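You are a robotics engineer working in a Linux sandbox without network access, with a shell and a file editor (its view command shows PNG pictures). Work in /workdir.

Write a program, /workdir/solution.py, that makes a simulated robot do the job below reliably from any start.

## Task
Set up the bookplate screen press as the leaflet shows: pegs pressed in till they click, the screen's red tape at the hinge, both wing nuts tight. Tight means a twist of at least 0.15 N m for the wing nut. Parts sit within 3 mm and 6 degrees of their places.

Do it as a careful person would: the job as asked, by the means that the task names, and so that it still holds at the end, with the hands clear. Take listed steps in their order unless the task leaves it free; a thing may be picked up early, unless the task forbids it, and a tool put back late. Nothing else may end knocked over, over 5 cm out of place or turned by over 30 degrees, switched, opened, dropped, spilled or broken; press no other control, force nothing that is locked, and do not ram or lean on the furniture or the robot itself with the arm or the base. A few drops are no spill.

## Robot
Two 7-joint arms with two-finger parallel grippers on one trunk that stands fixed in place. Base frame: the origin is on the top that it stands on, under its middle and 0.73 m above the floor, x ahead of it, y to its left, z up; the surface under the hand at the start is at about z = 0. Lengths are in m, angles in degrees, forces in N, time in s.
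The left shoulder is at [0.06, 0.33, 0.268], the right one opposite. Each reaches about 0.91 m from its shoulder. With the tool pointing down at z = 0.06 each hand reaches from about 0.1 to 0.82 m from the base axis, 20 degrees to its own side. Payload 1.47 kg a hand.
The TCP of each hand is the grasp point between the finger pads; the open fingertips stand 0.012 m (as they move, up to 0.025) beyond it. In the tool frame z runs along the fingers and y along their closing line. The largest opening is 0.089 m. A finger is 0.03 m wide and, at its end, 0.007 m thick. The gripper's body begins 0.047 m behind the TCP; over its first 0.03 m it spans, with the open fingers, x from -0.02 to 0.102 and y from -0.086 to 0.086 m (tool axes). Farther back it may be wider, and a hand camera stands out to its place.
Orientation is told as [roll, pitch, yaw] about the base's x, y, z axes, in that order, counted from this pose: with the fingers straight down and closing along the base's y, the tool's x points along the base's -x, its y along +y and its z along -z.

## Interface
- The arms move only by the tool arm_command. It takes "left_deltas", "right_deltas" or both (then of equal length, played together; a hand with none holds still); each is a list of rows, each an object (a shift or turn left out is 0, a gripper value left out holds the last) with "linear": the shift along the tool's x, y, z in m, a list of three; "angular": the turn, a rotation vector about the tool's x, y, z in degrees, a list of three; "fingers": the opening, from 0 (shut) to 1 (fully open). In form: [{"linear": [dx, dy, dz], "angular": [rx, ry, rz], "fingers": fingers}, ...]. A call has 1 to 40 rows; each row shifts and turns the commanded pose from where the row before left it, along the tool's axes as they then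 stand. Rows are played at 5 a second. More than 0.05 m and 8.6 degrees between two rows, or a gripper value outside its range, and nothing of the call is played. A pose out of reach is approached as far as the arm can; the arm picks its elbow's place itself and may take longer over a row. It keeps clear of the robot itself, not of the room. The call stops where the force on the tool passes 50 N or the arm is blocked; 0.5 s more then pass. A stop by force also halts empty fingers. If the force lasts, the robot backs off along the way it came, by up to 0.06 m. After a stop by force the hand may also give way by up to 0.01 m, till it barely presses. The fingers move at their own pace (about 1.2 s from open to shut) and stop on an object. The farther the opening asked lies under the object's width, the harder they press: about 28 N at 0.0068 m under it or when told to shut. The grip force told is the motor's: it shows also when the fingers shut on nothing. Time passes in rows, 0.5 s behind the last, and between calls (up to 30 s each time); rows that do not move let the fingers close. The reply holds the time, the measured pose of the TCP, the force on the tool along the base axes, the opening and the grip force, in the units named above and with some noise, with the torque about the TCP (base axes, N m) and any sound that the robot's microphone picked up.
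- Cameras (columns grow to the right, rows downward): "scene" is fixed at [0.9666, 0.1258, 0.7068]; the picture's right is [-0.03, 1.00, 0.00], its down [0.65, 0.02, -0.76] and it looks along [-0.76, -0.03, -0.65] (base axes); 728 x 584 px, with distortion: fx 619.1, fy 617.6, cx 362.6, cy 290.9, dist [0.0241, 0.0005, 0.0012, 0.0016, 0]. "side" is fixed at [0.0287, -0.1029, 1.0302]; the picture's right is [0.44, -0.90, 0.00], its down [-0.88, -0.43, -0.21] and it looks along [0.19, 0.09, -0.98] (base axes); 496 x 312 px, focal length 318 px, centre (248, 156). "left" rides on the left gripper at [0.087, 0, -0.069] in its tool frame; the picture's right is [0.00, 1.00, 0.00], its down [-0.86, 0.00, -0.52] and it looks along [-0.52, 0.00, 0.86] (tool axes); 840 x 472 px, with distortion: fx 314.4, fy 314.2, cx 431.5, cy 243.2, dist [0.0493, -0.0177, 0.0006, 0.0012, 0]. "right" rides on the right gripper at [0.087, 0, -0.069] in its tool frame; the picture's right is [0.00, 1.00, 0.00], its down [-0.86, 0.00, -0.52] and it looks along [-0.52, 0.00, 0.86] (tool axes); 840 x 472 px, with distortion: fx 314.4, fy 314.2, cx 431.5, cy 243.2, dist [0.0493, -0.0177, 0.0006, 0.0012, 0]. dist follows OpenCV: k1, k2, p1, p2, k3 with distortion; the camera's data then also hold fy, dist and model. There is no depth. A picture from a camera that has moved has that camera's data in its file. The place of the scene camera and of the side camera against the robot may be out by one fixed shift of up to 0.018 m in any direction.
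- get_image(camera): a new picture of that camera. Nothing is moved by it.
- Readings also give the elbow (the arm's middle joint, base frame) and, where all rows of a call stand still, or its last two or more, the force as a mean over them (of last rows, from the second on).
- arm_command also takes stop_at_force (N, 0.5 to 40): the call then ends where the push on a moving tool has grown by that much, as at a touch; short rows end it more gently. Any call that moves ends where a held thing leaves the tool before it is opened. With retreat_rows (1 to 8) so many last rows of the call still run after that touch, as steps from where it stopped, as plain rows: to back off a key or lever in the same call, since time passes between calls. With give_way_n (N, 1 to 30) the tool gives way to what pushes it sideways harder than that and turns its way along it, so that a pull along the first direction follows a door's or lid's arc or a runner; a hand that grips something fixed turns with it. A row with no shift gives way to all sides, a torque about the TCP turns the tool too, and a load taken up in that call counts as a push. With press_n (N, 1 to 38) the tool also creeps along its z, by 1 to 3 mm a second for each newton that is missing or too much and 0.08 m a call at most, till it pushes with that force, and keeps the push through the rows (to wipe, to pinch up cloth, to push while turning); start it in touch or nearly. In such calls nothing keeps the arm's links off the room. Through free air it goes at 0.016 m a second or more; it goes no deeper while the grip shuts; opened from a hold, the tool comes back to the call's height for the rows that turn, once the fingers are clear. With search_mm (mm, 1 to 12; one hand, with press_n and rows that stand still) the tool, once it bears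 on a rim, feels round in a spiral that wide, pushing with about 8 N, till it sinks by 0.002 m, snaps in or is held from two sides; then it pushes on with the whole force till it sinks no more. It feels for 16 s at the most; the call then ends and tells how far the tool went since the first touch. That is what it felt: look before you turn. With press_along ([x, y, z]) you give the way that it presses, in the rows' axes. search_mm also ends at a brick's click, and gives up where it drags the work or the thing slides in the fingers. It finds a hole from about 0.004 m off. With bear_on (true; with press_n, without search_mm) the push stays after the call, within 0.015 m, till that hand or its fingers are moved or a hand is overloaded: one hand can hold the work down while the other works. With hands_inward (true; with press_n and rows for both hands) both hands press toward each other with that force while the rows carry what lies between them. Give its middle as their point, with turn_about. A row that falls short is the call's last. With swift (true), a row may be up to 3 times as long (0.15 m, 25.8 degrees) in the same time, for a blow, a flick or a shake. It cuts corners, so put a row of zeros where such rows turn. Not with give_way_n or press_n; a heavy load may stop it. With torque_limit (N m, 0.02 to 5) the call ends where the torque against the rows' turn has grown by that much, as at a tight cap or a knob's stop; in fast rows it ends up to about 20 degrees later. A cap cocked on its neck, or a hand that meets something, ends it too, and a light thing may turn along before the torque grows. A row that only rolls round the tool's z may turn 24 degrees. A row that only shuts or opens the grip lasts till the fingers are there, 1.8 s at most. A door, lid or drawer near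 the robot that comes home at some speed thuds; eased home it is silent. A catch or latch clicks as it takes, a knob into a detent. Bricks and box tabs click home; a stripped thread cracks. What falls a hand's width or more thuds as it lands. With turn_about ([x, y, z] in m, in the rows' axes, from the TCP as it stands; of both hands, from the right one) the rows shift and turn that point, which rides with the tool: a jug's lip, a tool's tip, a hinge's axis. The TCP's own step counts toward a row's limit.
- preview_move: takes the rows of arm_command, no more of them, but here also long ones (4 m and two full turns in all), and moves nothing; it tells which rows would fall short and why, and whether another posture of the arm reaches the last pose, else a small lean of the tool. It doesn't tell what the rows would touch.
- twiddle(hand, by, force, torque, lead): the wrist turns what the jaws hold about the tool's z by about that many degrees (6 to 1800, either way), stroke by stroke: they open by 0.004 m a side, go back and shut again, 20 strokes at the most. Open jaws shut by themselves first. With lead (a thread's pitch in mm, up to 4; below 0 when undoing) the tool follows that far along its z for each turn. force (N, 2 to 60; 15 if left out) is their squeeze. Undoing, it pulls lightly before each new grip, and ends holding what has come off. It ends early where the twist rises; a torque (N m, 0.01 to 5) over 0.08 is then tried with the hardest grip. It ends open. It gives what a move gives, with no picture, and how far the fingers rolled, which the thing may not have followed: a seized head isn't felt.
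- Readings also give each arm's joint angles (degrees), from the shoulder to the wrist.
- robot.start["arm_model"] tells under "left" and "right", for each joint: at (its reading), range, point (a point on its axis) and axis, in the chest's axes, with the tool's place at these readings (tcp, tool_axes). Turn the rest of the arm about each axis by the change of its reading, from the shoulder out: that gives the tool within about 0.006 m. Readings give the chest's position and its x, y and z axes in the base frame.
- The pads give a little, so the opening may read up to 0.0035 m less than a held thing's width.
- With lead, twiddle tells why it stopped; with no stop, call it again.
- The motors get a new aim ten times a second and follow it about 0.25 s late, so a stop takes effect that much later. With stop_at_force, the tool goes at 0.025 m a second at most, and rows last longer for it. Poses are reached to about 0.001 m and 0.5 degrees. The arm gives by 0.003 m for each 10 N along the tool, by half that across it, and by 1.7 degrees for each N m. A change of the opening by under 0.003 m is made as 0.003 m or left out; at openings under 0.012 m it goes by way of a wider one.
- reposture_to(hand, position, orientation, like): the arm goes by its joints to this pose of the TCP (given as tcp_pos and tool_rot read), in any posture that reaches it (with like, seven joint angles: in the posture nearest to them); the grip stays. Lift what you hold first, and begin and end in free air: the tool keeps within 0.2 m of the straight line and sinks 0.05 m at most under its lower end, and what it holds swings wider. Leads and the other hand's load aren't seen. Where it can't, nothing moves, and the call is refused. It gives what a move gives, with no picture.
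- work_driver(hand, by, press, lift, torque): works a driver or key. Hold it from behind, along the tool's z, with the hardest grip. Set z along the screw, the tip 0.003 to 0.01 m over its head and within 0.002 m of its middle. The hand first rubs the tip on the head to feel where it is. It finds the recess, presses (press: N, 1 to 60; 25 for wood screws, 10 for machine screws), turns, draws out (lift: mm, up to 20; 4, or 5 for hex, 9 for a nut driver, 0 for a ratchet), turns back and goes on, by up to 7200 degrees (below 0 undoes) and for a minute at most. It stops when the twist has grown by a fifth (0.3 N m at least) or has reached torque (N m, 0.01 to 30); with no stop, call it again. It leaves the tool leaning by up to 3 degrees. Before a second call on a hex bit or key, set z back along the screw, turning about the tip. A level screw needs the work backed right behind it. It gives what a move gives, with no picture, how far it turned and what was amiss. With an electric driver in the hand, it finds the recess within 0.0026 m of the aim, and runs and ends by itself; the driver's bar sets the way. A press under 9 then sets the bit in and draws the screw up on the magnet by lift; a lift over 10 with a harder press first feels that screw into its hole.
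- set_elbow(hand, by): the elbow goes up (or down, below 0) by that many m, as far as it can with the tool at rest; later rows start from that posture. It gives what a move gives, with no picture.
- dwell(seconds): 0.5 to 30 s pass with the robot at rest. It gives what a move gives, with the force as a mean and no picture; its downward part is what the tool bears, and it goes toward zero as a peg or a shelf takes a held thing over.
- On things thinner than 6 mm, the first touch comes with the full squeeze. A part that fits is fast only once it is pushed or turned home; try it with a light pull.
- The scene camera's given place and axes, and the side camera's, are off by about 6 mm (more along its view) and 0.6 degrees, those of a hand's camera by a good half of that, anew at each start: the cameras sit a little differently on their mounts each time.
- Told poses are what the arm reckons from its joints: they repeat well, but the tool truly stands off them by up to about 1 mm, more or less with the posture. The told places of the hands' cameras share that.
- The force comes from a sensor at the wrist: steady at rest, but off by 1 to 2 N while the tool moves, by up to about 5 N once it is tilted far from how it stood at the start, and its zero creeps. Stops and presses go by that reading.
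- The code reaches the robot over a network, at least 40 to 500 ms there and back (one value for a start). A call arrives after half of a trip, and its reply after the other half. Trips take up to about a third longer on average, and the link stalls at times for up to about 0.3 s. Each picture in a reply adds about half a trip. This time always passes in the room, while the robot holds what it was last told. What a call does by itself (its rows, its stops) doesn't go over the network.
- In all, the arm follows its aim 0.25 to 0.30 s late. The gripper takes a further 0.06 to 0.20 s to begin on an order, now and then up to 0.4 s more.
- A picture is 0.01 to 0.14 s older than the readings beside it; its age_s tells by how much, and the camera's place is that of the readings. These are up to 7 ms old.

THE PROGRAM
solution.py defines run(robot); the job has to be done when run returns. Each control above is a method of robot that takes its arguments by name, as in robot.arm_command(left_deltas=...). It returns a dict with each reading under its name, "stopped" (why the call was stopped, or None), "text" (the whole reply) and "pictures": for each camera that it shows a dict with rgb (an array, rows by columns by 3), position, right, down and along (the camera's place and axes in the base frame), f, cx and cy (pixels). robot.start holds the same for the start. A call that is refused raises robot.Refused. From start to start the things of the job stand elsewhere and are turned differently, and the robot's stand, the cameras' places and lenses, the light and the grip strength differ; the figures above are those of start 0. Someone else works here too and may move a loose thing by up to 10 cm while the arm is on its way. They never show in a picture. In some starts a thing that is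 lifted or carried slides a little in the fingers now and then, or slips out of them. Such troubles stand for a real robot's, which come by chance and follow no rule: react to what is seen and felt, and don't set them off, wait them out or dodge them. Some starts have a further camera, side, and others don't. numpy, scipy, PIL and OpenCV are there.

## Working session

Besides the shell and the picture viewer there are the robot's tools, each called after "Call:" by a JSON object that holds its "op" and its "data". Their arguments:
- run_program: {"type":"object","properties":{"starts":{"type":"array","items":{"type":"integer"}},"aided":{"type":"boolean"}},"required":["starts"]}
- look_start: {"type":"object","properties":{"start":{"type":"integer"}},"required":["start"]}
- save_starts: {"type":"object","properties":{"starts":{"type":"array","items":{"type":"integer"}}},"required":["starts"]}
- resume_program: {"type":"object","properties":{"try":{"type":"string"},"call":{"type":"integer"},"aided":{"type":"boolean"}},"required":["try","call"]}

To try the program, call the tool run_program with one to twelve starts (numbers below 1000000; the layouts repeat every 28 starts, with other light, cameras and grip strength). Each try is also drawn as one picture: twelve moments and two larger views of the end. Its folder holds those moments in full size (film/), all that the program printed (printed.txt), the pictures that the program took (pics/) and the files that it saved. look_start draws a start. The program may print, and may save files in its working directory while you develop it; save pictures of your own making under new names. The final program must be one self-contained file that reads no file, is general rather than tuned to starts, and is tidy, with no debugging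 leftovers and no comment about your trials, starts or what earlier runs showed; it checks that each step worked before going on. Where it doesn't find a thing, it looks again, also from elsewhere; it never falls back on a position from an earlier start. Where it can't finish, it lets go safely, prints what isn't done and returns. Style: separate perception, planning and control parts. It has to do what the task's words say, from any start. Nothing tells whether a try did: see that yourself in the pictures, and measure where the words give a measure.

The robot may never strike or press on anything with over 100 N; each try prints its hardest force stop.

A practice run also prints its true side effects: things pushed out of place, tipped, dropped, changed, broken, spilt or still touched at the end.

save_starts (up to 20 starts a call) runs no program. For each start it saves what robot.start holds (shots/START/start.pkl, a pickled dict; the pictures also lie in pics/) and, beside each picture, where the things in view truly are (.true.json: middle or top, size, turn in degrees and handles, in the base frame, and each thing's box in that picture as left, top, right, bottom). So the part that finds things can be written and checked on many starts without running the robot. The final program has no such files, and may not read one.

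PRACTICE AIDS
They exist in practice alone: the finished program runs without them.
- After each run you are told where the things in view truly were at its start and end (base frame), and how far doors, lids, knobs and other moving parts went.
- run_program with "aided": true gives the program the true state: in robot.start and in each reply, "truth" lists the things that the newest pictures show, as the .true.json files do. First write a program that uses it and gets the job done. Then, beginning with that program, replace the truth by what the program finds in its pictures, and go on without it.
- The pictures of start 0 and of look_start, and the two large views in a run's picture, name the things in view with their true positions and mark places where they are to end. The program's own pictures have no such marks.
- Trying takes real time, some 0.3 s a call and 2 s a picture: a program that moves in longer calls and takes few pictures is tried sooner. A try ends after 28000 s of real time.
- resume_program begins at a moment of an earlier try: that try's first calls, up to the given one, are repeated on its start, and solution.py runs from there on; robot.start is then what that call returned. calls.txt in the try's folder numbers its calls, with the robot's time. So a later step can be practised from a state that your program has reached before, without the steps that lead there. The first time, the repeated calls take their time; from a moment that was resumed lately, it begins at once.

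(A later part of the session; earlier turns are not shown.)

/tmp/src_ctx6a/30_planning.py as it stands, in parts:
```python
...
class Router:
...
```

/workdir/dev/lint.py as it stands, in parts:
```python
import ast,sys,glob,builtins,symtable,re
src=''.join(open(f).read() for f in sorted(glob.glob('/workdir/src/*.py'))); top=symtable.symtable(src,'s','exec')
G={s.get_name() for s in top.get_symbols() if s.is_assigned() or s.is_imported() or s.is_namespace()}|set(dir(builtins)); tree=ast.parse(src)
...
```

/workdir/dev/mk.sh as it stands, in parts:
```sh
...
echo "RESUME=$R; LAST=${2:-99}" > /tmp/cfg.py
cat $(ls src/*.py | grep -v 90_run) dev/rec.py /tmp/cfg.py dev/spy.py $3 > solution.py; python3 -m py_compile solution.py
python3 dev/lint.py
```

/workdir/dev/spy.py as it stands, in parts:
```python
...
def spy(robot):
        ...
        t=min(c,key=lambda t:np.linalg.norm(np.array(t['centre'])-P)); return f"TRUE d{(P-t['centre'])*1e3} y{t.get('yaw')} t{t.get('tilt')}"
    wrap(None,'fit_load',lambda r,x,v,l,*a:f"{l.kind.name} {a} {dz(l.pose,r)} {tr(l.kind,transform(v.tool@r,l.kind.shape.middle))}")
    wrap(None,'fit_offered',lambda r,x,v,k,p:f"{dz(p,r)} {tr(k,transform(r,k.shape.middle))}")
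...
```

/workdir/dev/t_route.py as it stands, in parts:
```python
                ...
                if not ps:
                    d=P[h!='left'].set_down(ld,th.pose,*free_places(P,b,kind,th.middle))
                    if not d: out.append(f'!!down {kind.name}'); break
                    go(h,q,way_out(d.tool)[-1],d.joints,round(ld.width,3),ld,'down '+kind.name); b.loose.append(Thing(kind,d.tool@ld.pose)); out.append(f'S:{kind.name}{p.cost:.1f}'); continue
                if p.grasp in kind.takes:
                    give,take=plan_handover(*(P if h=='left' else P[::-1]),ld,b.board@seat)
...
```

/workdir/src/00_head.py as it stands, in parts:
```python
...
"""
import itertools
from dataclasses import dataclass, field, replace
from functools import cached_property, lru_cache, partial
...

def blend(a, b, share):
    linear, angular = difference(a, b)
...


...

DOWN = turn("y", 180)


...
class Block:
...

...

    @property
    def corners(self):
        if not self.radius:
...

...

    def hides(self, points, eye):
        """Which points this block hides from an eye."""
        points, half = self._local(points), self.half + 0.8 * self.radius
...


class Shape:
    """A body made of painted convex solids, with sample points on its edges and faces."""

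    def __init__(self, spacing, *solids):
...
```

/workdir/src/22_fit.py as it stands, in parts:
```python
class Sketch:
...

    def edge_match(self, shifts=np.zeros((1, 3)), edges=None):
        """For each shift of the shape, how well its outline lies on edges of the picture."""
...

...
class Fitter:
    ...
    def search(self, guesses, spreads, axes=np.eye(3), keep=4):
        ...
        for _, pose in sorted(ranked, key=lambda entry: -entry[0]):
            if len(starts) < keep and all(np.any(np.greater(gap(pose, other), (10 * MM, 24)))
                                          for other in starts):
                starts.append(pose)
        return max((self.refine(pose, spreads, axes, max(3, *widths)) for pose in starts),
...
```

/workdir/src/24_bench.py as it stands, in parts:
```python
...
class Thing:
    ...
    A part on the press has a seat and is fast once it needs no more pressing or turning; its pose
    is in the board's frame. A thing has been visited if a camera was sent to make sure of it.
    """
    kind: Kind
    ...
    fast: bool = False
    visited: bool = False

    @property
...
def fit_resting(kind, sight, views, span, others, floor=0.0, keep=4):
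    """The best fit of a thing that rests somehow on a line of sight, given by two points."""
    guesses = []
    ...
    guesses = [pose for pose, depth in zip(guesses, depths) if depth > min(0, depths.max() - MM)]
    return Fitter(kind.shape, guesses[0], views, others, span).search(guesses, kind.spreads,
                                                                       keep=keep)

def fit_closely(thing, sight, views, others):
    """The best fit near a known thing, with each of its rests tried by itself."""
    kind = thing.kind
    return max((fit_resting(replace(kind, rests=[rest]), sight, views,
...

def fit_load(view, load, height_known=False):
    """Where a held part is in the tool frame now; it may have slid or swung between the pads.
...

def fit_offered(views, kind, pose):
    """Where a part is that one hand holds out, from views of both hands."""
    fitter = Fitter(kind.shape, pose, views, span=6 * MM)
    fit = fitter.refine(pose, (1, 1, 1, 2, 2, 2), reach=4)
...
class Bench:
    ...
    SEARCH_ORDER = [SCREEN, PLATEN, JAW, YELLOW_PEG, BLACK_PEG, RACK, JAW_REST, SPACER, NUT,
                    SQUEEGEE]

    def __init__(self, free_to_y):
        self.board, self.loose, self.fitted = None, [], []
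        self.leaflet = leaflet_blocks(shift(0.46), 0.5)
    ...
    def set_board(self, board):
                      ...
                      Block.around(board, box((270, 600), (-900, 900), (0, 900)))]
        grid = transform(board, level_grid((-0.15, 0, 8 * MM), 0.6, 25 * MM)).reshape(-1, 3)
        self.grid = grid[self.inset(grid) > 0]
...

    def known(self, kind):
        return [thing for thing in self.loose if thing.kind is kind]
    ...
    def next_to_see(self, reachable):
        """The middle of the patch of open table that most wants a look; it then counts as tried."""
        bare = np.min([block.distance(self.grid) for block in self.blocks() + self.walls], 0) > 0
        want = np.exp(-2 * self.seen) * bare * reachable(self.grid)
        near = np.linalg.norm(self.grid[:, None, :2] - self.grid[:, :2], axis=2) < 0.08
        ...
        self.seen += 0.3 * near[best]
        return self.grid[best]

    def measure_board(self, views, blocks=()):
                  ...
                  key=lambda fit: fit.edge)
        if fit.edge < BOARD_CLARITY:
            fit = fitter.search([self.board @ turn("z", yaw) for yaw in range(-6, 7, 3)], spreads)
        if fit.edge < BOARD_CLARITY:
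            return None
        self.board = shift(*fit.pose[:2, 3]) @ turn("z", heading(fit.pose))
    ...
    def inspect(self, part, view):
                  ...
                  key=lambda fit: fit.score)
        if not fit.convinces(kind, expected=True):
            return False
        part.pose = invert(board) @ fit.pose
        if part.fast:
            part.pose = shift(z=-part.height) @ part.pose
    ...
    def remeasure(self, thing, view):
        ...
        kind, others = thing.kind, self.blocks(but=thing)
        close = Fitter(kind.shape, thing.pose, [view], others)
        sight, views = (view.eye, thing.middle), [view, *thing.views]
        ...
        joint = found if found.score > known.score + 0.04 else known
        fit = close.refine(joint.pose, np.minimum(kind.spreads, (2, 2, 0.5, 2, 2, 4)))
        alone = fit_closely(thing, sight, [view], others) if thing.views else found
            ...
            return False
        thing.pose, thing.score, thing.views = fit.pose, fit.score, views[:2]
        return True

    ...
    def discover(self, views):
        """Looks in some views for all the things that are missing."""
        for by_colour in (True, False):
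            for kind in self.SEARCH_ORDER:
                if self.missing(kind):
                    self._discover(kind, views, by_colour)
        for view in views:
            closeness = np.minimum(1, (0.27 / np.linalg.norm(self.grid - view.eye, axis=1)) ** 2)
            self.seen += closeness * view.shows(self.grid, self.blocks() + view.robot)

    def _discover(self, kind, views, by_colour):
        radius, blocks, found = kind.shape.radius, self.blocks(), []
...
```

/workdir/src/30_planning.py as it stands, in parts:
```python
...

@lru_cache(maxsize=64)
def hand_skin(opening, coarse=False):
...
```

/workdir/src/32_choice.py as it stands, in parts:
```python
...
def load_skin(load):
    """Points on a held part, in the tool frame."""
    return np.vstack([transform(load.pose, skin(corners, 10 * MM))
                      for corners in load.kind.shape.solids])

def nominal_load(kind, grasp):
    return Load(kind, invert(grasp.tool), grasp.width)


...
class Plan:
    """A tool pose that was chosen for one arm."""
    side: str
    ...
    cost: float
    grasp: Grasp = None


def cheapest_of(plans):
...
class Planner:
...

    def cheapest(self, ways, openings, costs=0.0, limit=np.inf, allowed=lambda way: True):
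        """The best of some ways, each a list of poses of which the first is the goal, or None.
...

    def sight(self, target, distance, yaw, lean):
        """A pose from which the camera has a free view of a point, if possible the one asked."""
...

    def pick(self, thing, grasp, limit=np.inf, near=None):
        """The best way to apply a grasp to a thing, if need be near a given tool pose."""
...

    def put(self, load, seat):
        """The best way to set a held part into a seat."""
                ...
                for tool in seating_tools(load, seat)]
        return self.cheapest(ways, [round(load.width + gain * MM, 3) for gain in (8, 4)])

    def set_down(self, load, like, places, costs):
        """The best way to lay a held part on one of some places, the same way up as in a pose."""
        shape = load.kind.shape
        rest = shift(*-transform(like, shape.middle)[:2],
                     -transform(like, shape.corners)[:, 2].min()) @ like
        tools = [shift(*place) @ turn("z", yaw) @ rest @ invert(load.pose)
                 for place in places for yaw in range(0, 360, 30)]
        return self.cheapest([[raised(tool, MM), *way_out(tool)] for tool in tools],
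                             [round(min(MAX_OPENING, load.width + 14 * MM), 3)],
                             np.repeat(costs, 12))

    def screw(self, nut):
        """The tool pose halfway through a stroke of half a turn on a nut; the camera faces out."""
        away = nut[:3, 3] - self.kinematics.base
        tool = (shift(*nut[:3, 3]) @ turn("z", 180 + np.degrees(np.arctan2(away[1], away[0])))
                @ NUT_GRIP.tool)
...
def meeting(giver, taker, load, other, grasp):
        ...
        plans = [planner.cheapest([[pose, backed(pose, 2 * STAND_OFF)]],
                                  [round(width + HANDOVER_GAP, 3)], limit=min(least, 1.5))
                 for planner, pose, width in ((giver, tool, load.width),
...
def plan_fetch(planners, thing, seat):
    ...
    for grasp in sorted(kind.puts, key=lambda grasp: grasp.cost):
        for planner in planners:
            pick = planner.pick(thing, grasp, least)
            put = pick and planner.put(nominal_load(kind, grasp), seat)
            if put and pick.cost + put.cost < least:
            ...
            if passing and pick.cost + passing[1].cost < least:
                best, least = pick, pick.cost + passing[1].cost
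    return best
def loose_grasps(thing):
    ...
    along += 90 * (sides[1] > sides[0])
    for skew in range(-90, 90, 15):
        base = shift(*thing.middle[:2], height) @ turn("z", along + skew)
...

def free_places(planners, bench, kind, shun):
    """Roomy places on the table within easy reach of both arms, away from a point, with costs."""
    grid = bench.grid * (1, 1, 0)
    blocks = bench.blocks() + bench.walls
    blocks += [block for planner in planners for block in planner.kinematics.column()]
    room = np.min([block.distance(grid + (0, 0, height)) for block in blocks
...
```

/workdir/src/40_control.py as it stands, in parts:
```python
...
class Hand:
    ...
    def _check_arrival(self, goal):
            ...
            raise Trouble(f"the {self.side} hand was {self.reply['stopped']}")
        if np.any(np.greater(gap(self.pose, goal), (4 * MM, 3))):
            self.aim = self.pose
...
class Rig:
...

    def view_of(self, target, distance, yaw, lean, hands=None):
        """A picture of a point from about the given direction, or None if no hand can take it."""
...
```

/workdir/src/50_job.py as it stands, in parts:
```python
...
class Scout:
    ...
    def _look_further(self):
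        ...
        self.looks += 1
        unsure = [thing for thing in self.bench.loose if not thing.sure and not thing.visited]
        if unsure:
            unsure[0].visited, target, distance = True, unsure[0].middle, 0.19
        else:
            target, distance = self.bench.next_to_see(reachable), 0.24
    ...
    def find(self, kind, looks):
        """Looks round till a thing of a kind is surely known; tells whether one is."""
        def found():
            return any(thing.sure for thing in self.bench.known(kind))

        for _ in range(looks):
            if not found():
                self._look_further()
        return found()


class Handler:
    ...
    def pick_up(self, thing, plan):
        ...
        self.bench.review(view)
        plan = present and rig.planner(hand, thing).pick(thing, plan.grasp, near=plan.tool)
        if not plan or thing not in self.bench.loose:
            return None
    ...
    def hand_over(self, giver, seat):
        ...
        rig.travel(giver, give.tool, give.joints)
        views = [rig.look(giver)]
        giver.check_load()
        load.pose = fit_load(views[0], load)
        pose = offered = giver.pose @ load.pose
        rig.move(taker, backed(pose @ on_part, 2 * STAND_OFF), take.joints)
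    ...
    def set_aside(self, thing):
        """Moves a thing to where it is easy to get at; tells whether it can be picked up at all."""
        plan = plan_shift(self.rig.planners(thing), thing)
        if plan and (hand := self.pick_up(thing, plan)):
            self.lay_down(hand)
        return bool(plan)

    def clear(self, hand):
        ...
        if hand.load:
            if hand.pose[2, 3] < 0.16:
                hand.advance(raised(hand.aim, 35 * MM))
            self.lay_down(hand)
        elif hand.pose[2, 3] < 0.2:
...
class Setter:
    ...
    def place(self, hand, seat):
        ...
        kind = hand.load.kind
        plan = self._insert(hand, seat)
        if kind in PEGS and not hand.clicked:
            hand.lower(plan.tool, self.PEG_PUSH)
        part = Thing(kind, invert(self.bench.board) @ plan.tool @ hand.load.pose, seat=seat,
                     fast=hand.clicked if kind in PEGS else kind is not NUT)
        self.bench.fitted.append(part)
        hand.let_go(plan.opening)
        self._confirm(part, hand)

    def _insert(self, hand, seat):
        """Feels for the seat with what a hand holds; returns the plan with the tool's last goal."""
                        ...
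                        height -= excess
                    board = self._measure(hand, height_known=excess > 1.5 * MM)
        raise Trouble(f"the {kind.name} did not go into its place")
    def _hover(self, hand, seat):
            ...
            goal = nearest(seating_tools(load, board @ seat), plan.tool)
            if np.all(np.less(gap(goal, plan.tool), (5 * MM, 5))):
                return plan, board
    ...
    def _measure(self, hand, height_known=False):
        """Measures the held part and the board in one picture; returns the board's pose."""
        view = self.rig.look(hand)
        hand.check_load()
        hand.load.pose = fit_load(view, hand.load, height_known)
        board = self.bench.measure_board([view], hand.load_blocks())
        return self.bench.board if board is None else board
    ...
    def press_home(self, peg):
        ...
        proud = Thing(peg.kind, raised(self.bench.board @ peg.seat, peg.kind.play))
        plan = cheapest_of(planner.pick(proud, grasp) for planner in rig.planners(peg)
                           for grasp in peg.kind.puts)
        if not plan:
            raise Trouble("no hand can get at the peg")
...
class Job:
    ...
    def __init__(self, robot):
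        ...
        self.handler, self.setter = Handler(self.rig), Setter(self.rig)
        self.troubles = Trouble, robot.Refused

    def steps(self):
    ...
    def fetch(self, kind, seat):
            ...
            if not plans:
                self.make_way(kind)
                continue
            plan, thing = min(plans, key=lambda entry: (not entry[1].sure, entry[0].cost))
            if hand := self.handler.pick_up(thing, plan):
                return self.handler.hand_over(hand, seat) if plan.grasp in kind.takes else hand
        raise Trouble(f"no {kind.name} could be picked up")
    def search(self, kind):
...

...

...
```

```bash
cd /workdir && export OMP_NUM_THREADS=1 && cat > /tmp/e2.py <<'EOF'
exec(open('/workdir/dev/ed.py').read())
def cut(path,a,b,new):
    p='/workdir/'+path; s=open(p).read(); i=s.index(a); j=s.index(b,i) if b else len(s); open(p,'w').write(s[:i]+new+s[j:])
cut('src/00_head.py','    def hides(self, points, eye):\n        """Which points this block','\n\nclass Shape','''    def _crossings(self, points, rays):
        """How far along the rays from some points the block is entered and left."""
        points, rays = self._local(points), rays @ self.pose[:3, :3] + 1e-12
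        half = self.half + 0.8 * self.radius
        near, far = (-half - points) / rays, (half - points) / rays
        return np.minimum(near, far).max(1), np.maximum(near, far).min(1)

    def hides(self, points, eye):
        """Which points this block hides from an eye."""
        enters, leaves = self._crossings(points, eye - points)
        return np.maximum(enters, 0.01) < np.minimum(leaves, 1)

    def top(self, points):
        """The height of its top over each of some points, or zero."""
        enters, leaves = self._crossings(points * (1, 1, 0), UP)
        return np.where(enters < leaves, leaves, 0)
''')
sub('src/00_head.py','DOWN = turn("y", 180)\n','UP = np.array([0.0, 0, 1])\nDOWN = turn("y", 180)\n',
'''def blend(a''','''def close(a, b, distance, angle):
    """Whether two poses lie within a distance and an angle of each other."""
    return bool(np.all(np.less(gap(a, b), (distance, angle))))


def blend(a''')
sub('src/22_fit.py','''            if len(starts) < keep and all(np.any(np.greater(gap(pose, other), (10 * MM, 24)))
                                          for other in starts):
''','''            if len(starts) < keep and not any(close(pose, other, 10 * MM, 24) for other in starts):
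''',
'''    def edge_match(self''','''    def strokes(self):
        """The mask of the pixels along the outline."""
        ends = self.shape.tangents[self.drawn] @ self.pose[:3, :3].T * 3 * MM
        lines = self.view.project(np.stack([self.points - ends, self.points + ends], 1))
        return cv2.polylines(np.zeros(self.view.rgb.shape[:2], np.uint8), np.int32(lines * 8), False,
                             1, thickness=5, shift=3)

    def edge_match(self''')
sub('src/20_perception.py','''    @property
    def eye(self):''','''    def carried_to(self, tool):
        """The same picture as if it had been taken with the tool at another pose."""
        view = copy.copy(self)
        view.pose, view.tool, view.robot = tool @ invert(self.tool) @ self.pose, tool, []
        return view

    @property
    def eye(self):''')
sub('src/00_head.py','import itertools\n','import copy\nimport itertools\n')

# ---- bench
cut('src/24_bench.py','    return Fitter(kind.shape, guesses[0]','\n\ndef fit_closely','''    fitter = Fitter(kind.shape, guesses[0], views, others, span)
    fit = fitter.search(guesses, kind.spreads, keep=keep)
    leaning = fitter.refine(fit.pose, (5, 5, 5, 10, 10, 10), reach=4 + kind.shape.radius / (15 * MM))
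    return max(fit, replace(leaning, edge=leaning.edge - 0.12), key=lambda fit: fit.score)
''')
cut('src/24_bench.py','def fit_load','\n\ndef fit_offered','''def fit_load(views, load, height_known=False):
    """Where a held part is in the tool frame now; it may have slid or swung between the pads.

    The hand's own camera does not tell a shift along the line of sight, so the part is taken to
    have slid downward unless its height is known from a touch.
    """
    tool = views[0].tool
    pose, axes = tool @ load.pose, turn("z", heading(tool, 1) - 90)[:3, :3]
    spreads = (2, 1, 0.2, 0.5, 3, 0.5) if height_known else (0.5, 1, 2, 0.5, 3, 0.5)
    fitter = Fitter(load.kind.shape, pose, [view.carried_to(tool) for view in views])
    fit = fitter.refine(pose, np.minimum(spreads, (2, 1, 2, 0.5, 0.7, 0.5)), axes)
    grip = rigid(axes, transform(tool, (0, 0, finger_reach(load.width) - 5 * MM)))
    slides = (np.outer(np.arange(-6, 7, 1.5), axes[:, 0]) if height_known
              else np.outer(np.arange(-10.5, 4, 1.5), UP))
    guesses = [shift(*slide * MM) @ grip @ turn("y", swing) @ invert(grip) @ pose
               for slide in slides for swing in range(-30, 31, 6)]

    def belief(fit):
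        return fit.score - min(0.2, 0.015 * gap(fit.pose, pose)[1])

    slid = fitter.refine(max(map(fitter.judge, guesses), key=belief).pose, spreads, axes)
    return invert(tool) @ (slid if belief(slid) > belief(fit) + 0.05 else fit).pose
''')
sub('src/24_bench.py',
'''    is in the board's frame. A thing has been visited if a camera was sent to make sure of it.
''','''    is in the board's frame. The visits count how often a camera was sent to make sure of it.
''','    visited: bool = False\n','    visits: int = 0\n',
'''    """The best fit of a thing that rests somehow on a line of sight, given by two points."""''',
'''    """The best fit of a thing that rests or leans on a line of sight, given by two points."""''',
'''                    SQUEEGEE]

''','''                    SQUEEGEE]
    BROAD = BOARD, PLATEN.shape, SCREEN.shape, RACK.shape, JAW_REST.shape

''',
'level_grid((-0.15, 0, 8 * MM), 0.6','level_grid((-0.15, 0, 0), 0.6',
'''    def known(self, kind):''','''    def bodies(self, broad):
        """Shapes and poses of the known things on which another may come to lie, or of the rest."""
        bodies = [(BOARD, self.board), *((thing.kind.shape, thing.pose) for thing in self.loose),
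                  *((part.kind.shape, self.board @ part.pose) for part in self.fitted)]
        return [(shape, pose) for shape, pose in bodies if (shape in self.BROAD) == broad]

    def body_blocks(self, broad):
        return [block for shape, pose in self.bodies(broad) for block in shape.blocks(pose)]

    def floors(self, points):
        """The height at which a small thing would lie over each of some points."""
        return np.max([block.top(points) for block in self.body_blocks(True)], axis=0)

    @property
    def spots(self):
        """Where a small thing would be over each point of the grid."""
        return self.grid + np.outer(self.floors(self.grid) + 8 * MM, UP)

    def known(self, kind):''',
'''        """The middle of the patch of open table that most wants a look; it then counts as tried."""
        bare = np.min([block.distance(self.grid) for block in self.blocks() + self.walls], 0) > 0
''','''        """The middle of the patch that most wants a look; it then counts as tried."""
        spots = self.spots
        bare = np.min([block.distance(spots) for block in self.blocks() + self.walls], 0) > 0
''','        return self.grid[best]\n','        return spots[best]\n',
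'view.shows(self.grid, self.blocks()','view.shows(self.spots, self.blocks()',
'''        if fit.edge < BOARD_CLARITY:
            fit = fitter.search([self.board @ turn("z", yaw) for yaw in range(-6, 7, 3)], spreads)
        if fit.edge < BOARD_CLARITY:
''','''        if fit.edge < BOARD_CLARITY + 0.15:
            moved = fitter.search([shift(*step) @ self.board @ turn("z", yaw) for yaw in (-6, 0, 6)
                                   for step in level_grid(np.zeros(3), 0.1, 0.05).reshape(-1, 3)],
                                  (5, 5, 0.7, 0.15, 0.15, 3))
            fit = max(fit, replace(moved, edge=moved.edge - 0.2), key=lambda fit: fit.edge)
        if fit.edge < BOARD_CLARITY:
''',
'''        if not fit.convinces(kind, expected=True):
            return False
        part.pose = invert(board) @ fit.pose
''','''        off = invert(board @ seat) @ fit.pose
        if not fit.convinces(kind, expected=True) or np.linalg.norm(off[:2, 3]) > 2.8 * MM:
            return False
        part.pose = seat @ off
''',
'''        thing.pose, thing.score, thing.views = fit.pose, fit.score, views[:2]
''','''        agrees = np.linalg.norm(transform(fit.pose, kind.shape.middle) - thing.middle) < 4 * MM
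        thing.pose, thing.score, thing.views = fit.pose, max(fit.score, agrees * thing.score), views[:2]
''',
'close = Fitter(kind.shape, thing.pose, [view], others)','single = Fitter(kind.shape, thing.pose, [view], others)','fit = close.refine(','fit = single.refine(',
'''        for by_colour in (True, False):
            for kind in self.SEARCH_ORDER:
                if self.missing(kind):
                    self._discover(kind, views, by_colour)
''','''        for atop, by_colour, kind in itertools.product((False, True), (True, False),
                                                       self.SEARCH_ORDER):
            if self.missing(kind) and (kind.seats or not atop):
                self._discover(kind, views, [seed for view in views
                                             for seed in self._seeds(kind, view, by_colour, atop)])
''')
cut('src/24_bench.py','    def _discover(self',None,'''    def _discover(self, kind, views, seeds):
        radius, blocks, found = kind.shape.radius, self.blocks(), []
        for _, misfit, place, floor, view in sorted(seeds, key=lambda seed: seed[0])[:12]:
            if all(np.linalg.norm((thing.middle - place)[:2]) > radius or thing.score < 1
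                   for thing in found):
                witnesses = sorted((v for v in views if v is not view and v.shows(place[None])[0]),
                                   key=lambda v: np.linalg.norm(v.eye - place))[:1]
                fit = fit_resting(kind, (view.eye, place), [view] + witnesses,
                                  (0.4 + misfit) * radius + 2 * MM, blocks, floor)
                thing = Thing(kind, fit.pose, fit.score * min(1.0, fit.share + 0.2),
                              [view] + witnesses, floor)
                if (fit.convinces(kind) and self.inset([thing.middle]) > 6 * MM
                        and all(block.distance(thing.middle) > 6 * MM for block in view.robot)):
                    found.append(thing)
        for thing in sorted(found, key=lambda thing: -thing.score):
            rivals = [other for other in self.loose if other.overlaps(thing)]
            if self.missing(kind) and all(other.score < thing.score for other in rivals):
                self.loose = [other for other in self.loose if other not in rivals] + [thing]
        unsure = [thing for thing in self.known(kind) if not thing.sure]
        for thing in sorted(unsure, key=lambda thing: -thing.score)[2 * self.missing(kind):]:
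            self.loose.remove(thing)

    def _unexplained(self, kind, view, by_colour, atop):
        """The mask of a kind's colour, or of all edges, where no known thing explains them.

        It covers either the open table or the tops of the broad things.
        """
        def cover(blocks, grow):
            return view.cover([block.corners for block in blocks], grow)

        mask = view.paints[kind.paint] if by_colour else np.linalg.norm(view.edges, axis=2) > 0.5
        mask = (np.uint8(mask) & np.uint8(view.free) & view.cover([transform(self.table, TABLE_TOP)])
                & (1 - cover(MAST + self.leaflet + view.robot + self.body_blocks(False), 3)))
        if not atop:
            stands = [thing for thing in self.loose if by_colour and kind.seats
                      and not thing.kind.seats]
            return mask & (1 - cover(self.press_blocks() + [
                block for thing in self.loose if thing not in stands for block in thing.blocks], 3))
        for shape, pose in () if by_colour else self.bodies(True):
            mask &= 1 - Sketch(view, shape, pose).strokes()
        return mask & cover(self.body_blocks(True), 3 + int(kind.shape.radius / MM))

    def _seeds(self, kind, view, by_colour, atop):
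        """The unexplained patches of about the right size: rank, misfit, place and floor of each."""
        mask = cv2.morphologyEx(self._unexplained(kind, view, by_colour, atop), cv2.MORPH_CLOSE,
                                disc(3))
        radius = kind.shape.radius
        height = transform(kind.rests[-1 if atop else 0], kind.shape.middle)[2]
        for contour in cv2.findContours(mask, cv2.RETR_LIST, cv2.CHAIN_APPROX_SIMPLE)[0]:
            if len(contour) > 3:
                rim = np.float32(view.ground(contour.astype(float), height)[:, :2])
                middle, sides, _ = cv2.minAreaRect(rim)
                size = np.hypot(*sides) / (2 * radius)
                if 0.4 < size < 1.9 + 0.4 * atop and min(sides) > 0.15 * radius:
                    place = np.r_[middle, height]
                    floor = self._floor_along(view.eye, place, radius) if atop else 0.0
                    nearer = floor / (view.eye[2] - height)
                    place, misfit = place + nearer * (view.eye - place), abs(size * (1 - nearer) - 1)
                    yield np.linalg.norm(view.eye - place) + 0.2 * misfit, misfit, place, floor, view

    def _floor_along(self, eye, place, radius):
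        """The level on which a thing lies that is seen from an eye as if at a place on the table."""
        levels = np.arange(60, -1, -2) * MM
        middles = place + np.outer(levels / (eye - place)[2], eye - place)
        footprint = level_grid(np.zeros(3), 0.4 * radius, 0.4 * radius).reshape(-1, 1, 3)
        floors = self.floors((middles + footprint).reshape(-1, 3)).reshape(len(footprint), -1)
        floors = np.median(floors, axis=0)
        first = np.argmax(floors > levels - MM)
        return min(floors[first], levels[first] + 2 * MM)
''')

# ---- choice
cut('src/32_choice.py','    return np.vstack([transform(load.pose, skin','\n\ndef nominal_load','''    shape = load.kind.shape
    return transform(load.pose, np.vstack([shape.corners, *shape.dabs.values()]))


def all_round(kind, choices):
    """Some grasps in each of the turns that leave a kind of thing looking the same."""
    return [replace(grasp, tips=twin @ grasp.tips) for grasp in choices for twin in kind.twins]


def from_above(tool):
    """Whether the fingers point down well enough, and close level enough, to work on a table."""
    return tool[2, 2] < -0.45 and abs(tool[2, 1]) < 0.3
''')
cut('src/32_choice.py','    def cheapest(self','    def sight(','''    def cheapest(self, ways, openings, costs=0.0, limit=np.inf, allowed=lambda way: True,
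                 choices=None):
        """The best of some ways, each a list of poses of which the first is the goal, or None.

        Of a way's openings the first is the best; the others are for lack of room. The choices
        are the grasps that belong to the ways.
        """
        if not len(ways):
            return None
        ways, openings = np.array(ways), np.minimum(MAX_OPENING, openings).round(3)
        openings = np.broadcast_to(openings, (len(ways), openings.shape[-1]))
        joints, reached = self.kinematics.solve(ways[:, 0])
        ends, also_reached = self.kinematics.solve(ways[:, -1], joints)
        strains = np.maximum(self.kinematics.strain(joints), self.kinematics.strain(ends))
        costs = np.where(reached & also_reached & (strains < 1), costs + 1.5 * strains, np.inf)
        for failed in self.shunned:
            costs += [2 * close(way[0], failed, 20 * MM, 12) for way in ways]
        best = None
        for k in np.argsort(costs):
            if costs[k] >= limit:
                break
            for rank, opening in enumerate(openings[k] if allowed(ways[k]) else ()):
                cost = costs[k] + 0.3 * rank ** 2 + self.crowding(ways[k], joints[k], opening)
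                if cost < limit:
                    limit = cost
                    best = Plan(self.side, ways[k, 0], joints[k], opening, cost, choices and choices[k])
                if cost < costs[k] + 0.4:
                    break
        return best

''')
cut('src/32_choice.py','    def pick(self','    def put(','''    def pick(self, thing, choices, limit=np.inf, near=None):
        """The best way to apply one of some grasps to a thing, if need be near a given tool pose."""
        def lifts_freely(way):
            return all(self.for_load.clearance(points + (lifted - way[0])[:3, 3], enough=4 * MM)
                       > needed for lifted in way[-2:])

        pose, points = thing.level_pose, load_skin(thing)
        beside = self.for_load.clearance(points + 4 * MM * UP, enough=4 * MM)
        needed = np.clip(beside - 0.7 * MM, -2 * MM, 3 * MM)
        choices = [grasp for grasp in choices if from_above(tool := pose @ grasp.tool)
                   and (near is None or close(tool, near, 12 * MM, 12))]
        ways = [[backed(tool, STAND_OFF * share) for share in (0, 0.4, 1)] + way_out(tool)
                for tool in (pose @ grasp.tool for grasp in choices)]
        openings = [grasp.width + grasp.slack + np.array([14, 7, 4]) * MM for grasp in choices]
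        return self.cheapest(ways, openings, np.array([grasp.cost for grasp in choices]), limit,
                             lifts_freely, choices)

''')
sub('src/32_choice.py',
'[round(load.width + gain * MM, 3) for gain in (8, 4)])','load.width + np.array([8, 4]) * MM)',
'[round(width + HANDOVER_GAP, 3)]','[width + HANDOVER_GAP]',
'''        tools = [shift(*place) @ turn("z", yaw) @ rest @ invert(load.pose)
                 for place in places for yaw in range(0, 360, 30)]
        return self.cheapest([[raised(tool, MM), *way_out(tool)] for tool in tools],
                             [round(min(MAX_OPENING, load.width + 14 * MM), 3)],
                             np.repeat(costs, 12))
''','''        tool = rest @ invert(load.pose)
        lowest = transform(tool, np.vstack(finger_boxes(load.width))).min(0)[2]
        tools = [shift(*place) @ turn("z", yaw) @ raised(tool, max(MM, 1.5 * MM - lowest))
                 for place in places for yaw in range(0, 360, 30)]
        return self.cheapest([[tool, *way_out(tool)] for tool in tools],
                             load.width + np.array([14, 7]) * MM, np.repeat(costs, 12))
''',
'''        for planner in planners:
            pick = planner.pick(thing, grasp, least)
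            put =''','''        for planner in planners:
            pick = planner.pick(thing, all_round(kind, [grasp]), least)
            put =''',
'''            pick = planner.pick(thing, grasp, least)
            passing''','''            pick = planner.pick(thing, all_round(kind, [grasp]), least)
            passing''',
'best, least = pick, pick.cost + passing[1].cost','best, least = replace(pick, passed_on=True), pick.cost + passing[1].cost',
'''    """A tool pose that was chosen for one arm."""''','''    """A tool pose that was chosen for one arm; for a pick also the grasp, and whether the other
    hand is to take the thing over."""''',
'    grasp: Grasp = None\n','    grasp: Grasp = None\n    passed_on: bool = False\n',
'    grid = bench.grid * (1, 1, 0)\n    blocks = bench.blocks() + bench.walls\n','    grid, blocks = bench.grid, bench.blocks() + bench.walls\n')
cut('src/32_choice.py','    for skew in range(-90, 90, 15):','\n\ndef free_places','''    end = np.clip(max(sides) / 2 - 8, 0, 18)
    leans = LEANS + (-45, 45, -60, 60)
    for skew in range(-90, 90, 15):
        base = shift(*thing.middle[:2], height) @ turn("z", along + skew)
        span = 2 * np.abs(transform(invert(base), corners)[:, 1]).max() / MM
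        places = [(0, leans), (-10, [0]), (10, [0])] + [(-end, leans), (end, leans)] * (not skew)
        for offset, its_leans in places if span < MAX_OPENING / MM - 7 else ():
            yield from grasps(invert(thing.level_pose) @ base @ at(offset), min(sides), its_leans,
                              BOTH_WAYS, (span - min(sides)) / min(sides) + abs(offset) / 30,
                              span - min(sides))


def righting(thing):
    """The turn that tips a thing toward upright if none of its grasps suits the way it lies."""
    kind, pose = thing.kind, thing.level_pose
    if any(from_above(tool := pose @ grasp.tool) and slant(tool) < 40
           for grasp in all_round(kind, [*kind.puts, *kind.takes])):
        return np.eye(4)
    axis = np.cross(pose[:3, 2], UP) if pose[2, 2] > -0.7 else pose[:3, 0] * (1, 1, 0)
    angle = min(np.arccos(pose[2, 2]), np.radians(75))
    return nudge(np.r_[0, 0, 0, angle * axis / np.linalg.norm(axis)])


def plan_shift(planners, thing):
    """The best pick with which a thing can be moved to another place on the table, or None."""
    tipped, choices = righting(thing) @ thing.level_pose, []
    for grasp in [*all_round(thing.kind, thing.kind.puts), *loose_grasps(thing)]:
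        if from_above(tool := tipped @ grasp.tool):
            choices.append(replace(grasp, cost=grasp.cost + slant(tool) / 90))
    return cheapest_of(planner.pick(thing, choices) for planner in planners)
''')
sub('src/30_planning.py','lru_cache(maxsize=64)','lru_cache(maxsize=None)')
sub('src/40_control.py','if np.any(np.greater(gap(self.pose, goal), (4 * MM, 3))):','if not close(self.pose, goal, 4 * MM, 3):')

# ---- job
sub('src/50_job.py',
'''        unsure = [thing for thing in self.bench.loose if not thing.sure and not thing.visited]
        if unsure:
            unsure[0].visited, target, distance = True, unsure[0].middle, 0.19
''','''        unsure = [thing for thing in self.bench.loose if not thing.sure and thing.visits < 2]
        if unsure and self.looks % 3:
            thing = max(unsure, key=lambda thing: thing.score - thing.visits)
            thing.visits += 1
            target, distance = thing.middle, 0.19
''',
'''        """Looks round till a thing of a kind is surely known; tells whether one is."""
        def found():
            return any(thing.sure for thing in self.bench.known(kind))

        for _ in range(looks):
            if not found():
                self._look_further()
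        return found()
''','''        """Looks round till all things of a kind are surely known; tells whether they are."""
        for _ in range(looks):
            if self.bench.missing(kind):
                self._look_further()
        return not self.bench.missing(kind)
''',
'''        plan = present and rig.planner(hand, thing).pick(thing, plan.grasp, near=plan.tool)
''','''        choices = all_round(thing.kind, [plan.grasp])
        plan = present and rig.planner(hand, thing).pick(thing, choices, near=plan.tool)
''',
'''        if plan and (hand := self.pick_up(thing, plan)):
''','''        if plan and (hand := self.pick_up(thing, plan)):
            hand.load.rest = rigid((righting(thing) @ thing.pose)[:3, :3], thing.middle)
''',
'''        """Moves a thing to where it is easy to get at; tells whether it can be picked up at all."""''',
'''        """Lays a thing so that it is easy to get at; tells whether it can be picked up at all."""''',
'''            if hand.pose[2, 3] < 0.16:
                hand.advance(raised(hand.aim, 35 * MM))
''','''            if hand.pose[2, 3] < 0.16 and hand.advance(raised(hand.aim, 35 * MM)):
                hand.advance(backed(hand.aim, STAND_OFF))
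''',
'''        plan = self._insert(hand, seat)
        if kind in PEGS and not hand.clicked:
''','''        try:
            plan = self._insert(hand, seat)
        except Trouble:
            if not hand.has_lost_load or gap(hand.pose, self.bench.board @ seat)[0] > 0.14:
                raise
            print(f"The {kind.name} slipped out of the fingers over its place.")
            return self._check_fallen(hand, seat)
        if kind in PEGS and not hand.clicked:
''',
'''    def _insert(self''','''    def _check_fallen(self, hand, seat):
        """Checks whether a part that slipped out over its seat has fallen into it."""
        kind, hand.load = hand.load.kind, None
        part = Thing(kind, seat, seat=seat, fast=not kind.play)
        hand.advance(raised(hand.aim, 25 * MM))
        hand.grip(MAX_OPENING / 2)
        self.bench.fitted.append(part)
        self._confirm(part, hand)

    def _insert(self''',
'board = self._measure(hand, height_known=excess > 1.5 * MM)','board = self._measure(hand, height_known=True)',
'if np.all(np.less(gap(goal, plan.tool), (5 * MM, 5))):','if close(goal, plan.tool, 5 * MM, 5):',
'''        """Measures the held part and the board in one picture; returns the board's pose."""
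        view = self.rig.look(hand)
        hand.check_load()
        hand.load.pose = fit_load(view, hand.load, height_known)
''','''        """Measures the held part and the board; returns the board's pose."""
        view = self.rig.measure_load(hand, height_known)
''',
'''        views = [rig.look(giver)]
        giver.check_load()
        load.pose = fit_load(views[0], load)
''','''        views = [rig.measure_load(giver)]
''',
'''        plan = cheapest_of(planner.pick(proud, grasp) for planner in rig.planners(peg)
                           for grasp in peg.kind.puts)
''','''        plan = cheapest_of(planner.pick(proud, all_round(peg.kind, peg.kind.puts))
                           for planner in rig.planners(peg))
''',
'self.make_way(kind)\n','self.make_way(kind, seat)\n',
'''key=lambda entry: (not entry[1].sure, entry[0].cost))''','''key=lambda entry: (not entry[1].sure, -entry[1].floor,
                                                        entry[0].cost))''',
'if plan.grasp in kind.takes else','if plan.passed_on else',
'''        """Makes sure that a thing of a kind is known; it may lie under a fallen squeegee."""''',
'''        """Looks for the missing things of a kind; they may lie under a fallen squeegee."""''',
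'''                if slant(thing.pose) > 45:
                    self.bench.doubt(thing.middle)
''','''                if slant(thing.pose) > 45 and not self.looked_under:
                    self.looked_under = True
                    self.bench.doubt(thing.middle)
''','        self.troubles = Trouble, robot.Refused\n','        self.troubles, self.looked_under = (Trouble, robot.Refused), False\n')
cut('src/50_job.py','    def make_way(self','    def recover','''    def make_way(self, kind, seat):
        """Moves a thing that cannot be fetched from where it lies, or else what is in the way."""
        wanted = self.bench.known(kind)
        seatable = any(planner.put(nominal_load(kind, grasp), seat)
                       for planner in self.rig.planners() for grasp in kind.puts)
        places = np.array([thing.middle for thing in wanted] if seatable else [seat[:3, 3]])
        neighbours = {thing: min(block.distance(places).min() for block in thing.blocks)
                      for thing in self.bench.loose if thing.kind.seats}
        for thing in sorted(neighbours, key=neighbours.get):
            if neighbours[thing] < 0.1 and self.handler.set_aside(thing):
                return
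        for thing in wanted:
            self.bench.forget(thing)
        raise Trouble(f"no hand can bring the {kind.name} from where it lies to its place")

''')
sub('src/40_control.py','''    def view_of(self''','''    def measure_load(self, hand, height_known=False):
        """Measures how a hand holds its load; returns the picture.

        If the load seems to have slid, it is seen once more against another background.
        """
        views = [self.look(hand)]
        hand.check_load()
        pose = fit_load(views, hand.load, height_known)
        if not close(pose, hand.load.pose, 2.5 * MM, 4):
            aim = hand.aim
            hand.advance(raised(aim, 20 * MM))
            views.append(self.look(hand))
            hand.move(aim)
            pose = fit_load(views, hand.load, height_known)
        hand.load.pose = pose
        return views[0]

    def view_of(self''')
sub('dev/spy.py','transform(v.tool@r,l.kind.shape.middle)','transform(v[-1].tool@r,l.kind.shape.middle)','f"{l.kind.name} {a} {dz','f"{l.kind.name} v{len(v)} {a} {dz')
sub('dev/t_route.py','p.grasp in kind.takes','p.passed_on','set_down(ld,th.pose,','set_down(ld,righting(th)@th.pose,')
open('/workdir/dev/ed.py','a').write('''
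def cut(path,a,b,new):
    p='/workdir/'+path; s=open(p).read(); i=s.index(a); j=s.index(b,i) if b else len(s); open(p,'w').write(s[:i]+new+s[j:])
''')
EOF
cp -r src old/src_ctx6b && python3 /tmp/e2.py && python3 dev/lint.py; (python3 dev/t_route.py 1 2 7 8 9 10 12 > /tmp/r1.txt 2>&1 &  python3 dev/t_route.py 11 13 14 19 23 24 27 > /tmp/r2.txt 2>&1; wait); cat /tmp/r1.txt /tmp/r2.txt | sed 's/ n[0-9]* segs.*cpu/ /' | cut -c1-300
```

```text
undefined self in top
undefined points in top
undefined enters in top
undefined leaves in top
no attribute part.tolist 1920
1 S:jaw3.5 1/17s
2 S:black peg1.3 S:jaw2.4 1/15s
7 S:jaw2.4 1/13s
8 S:yellow peg0.5 S:squeegee5.3 2/16s
9 S:wing nut2.6 1/13s
10 S:jaw1.8 S:jaw2.5 1/20s
12 S:wing nut0.7 S:wing nut1.5 1/14s
11 S:platen3.1 1/11s
13 S:black peg2.7 S:platen2.5 !!spacer [ 528.  -147.     4.5] 1/17s
14 !!jaw [157.  285.    5.3] 1/12s
19 S:black peg2.5 1/15s
23 S:black peg3.4 S:wing nut1.5 1/15s
24 S:black peg1.7 [seat screen r 3 3s rooms[15.  10.3]] 3/15s
27 S:jaw3.6 S:jaw2.9 2/16s
```

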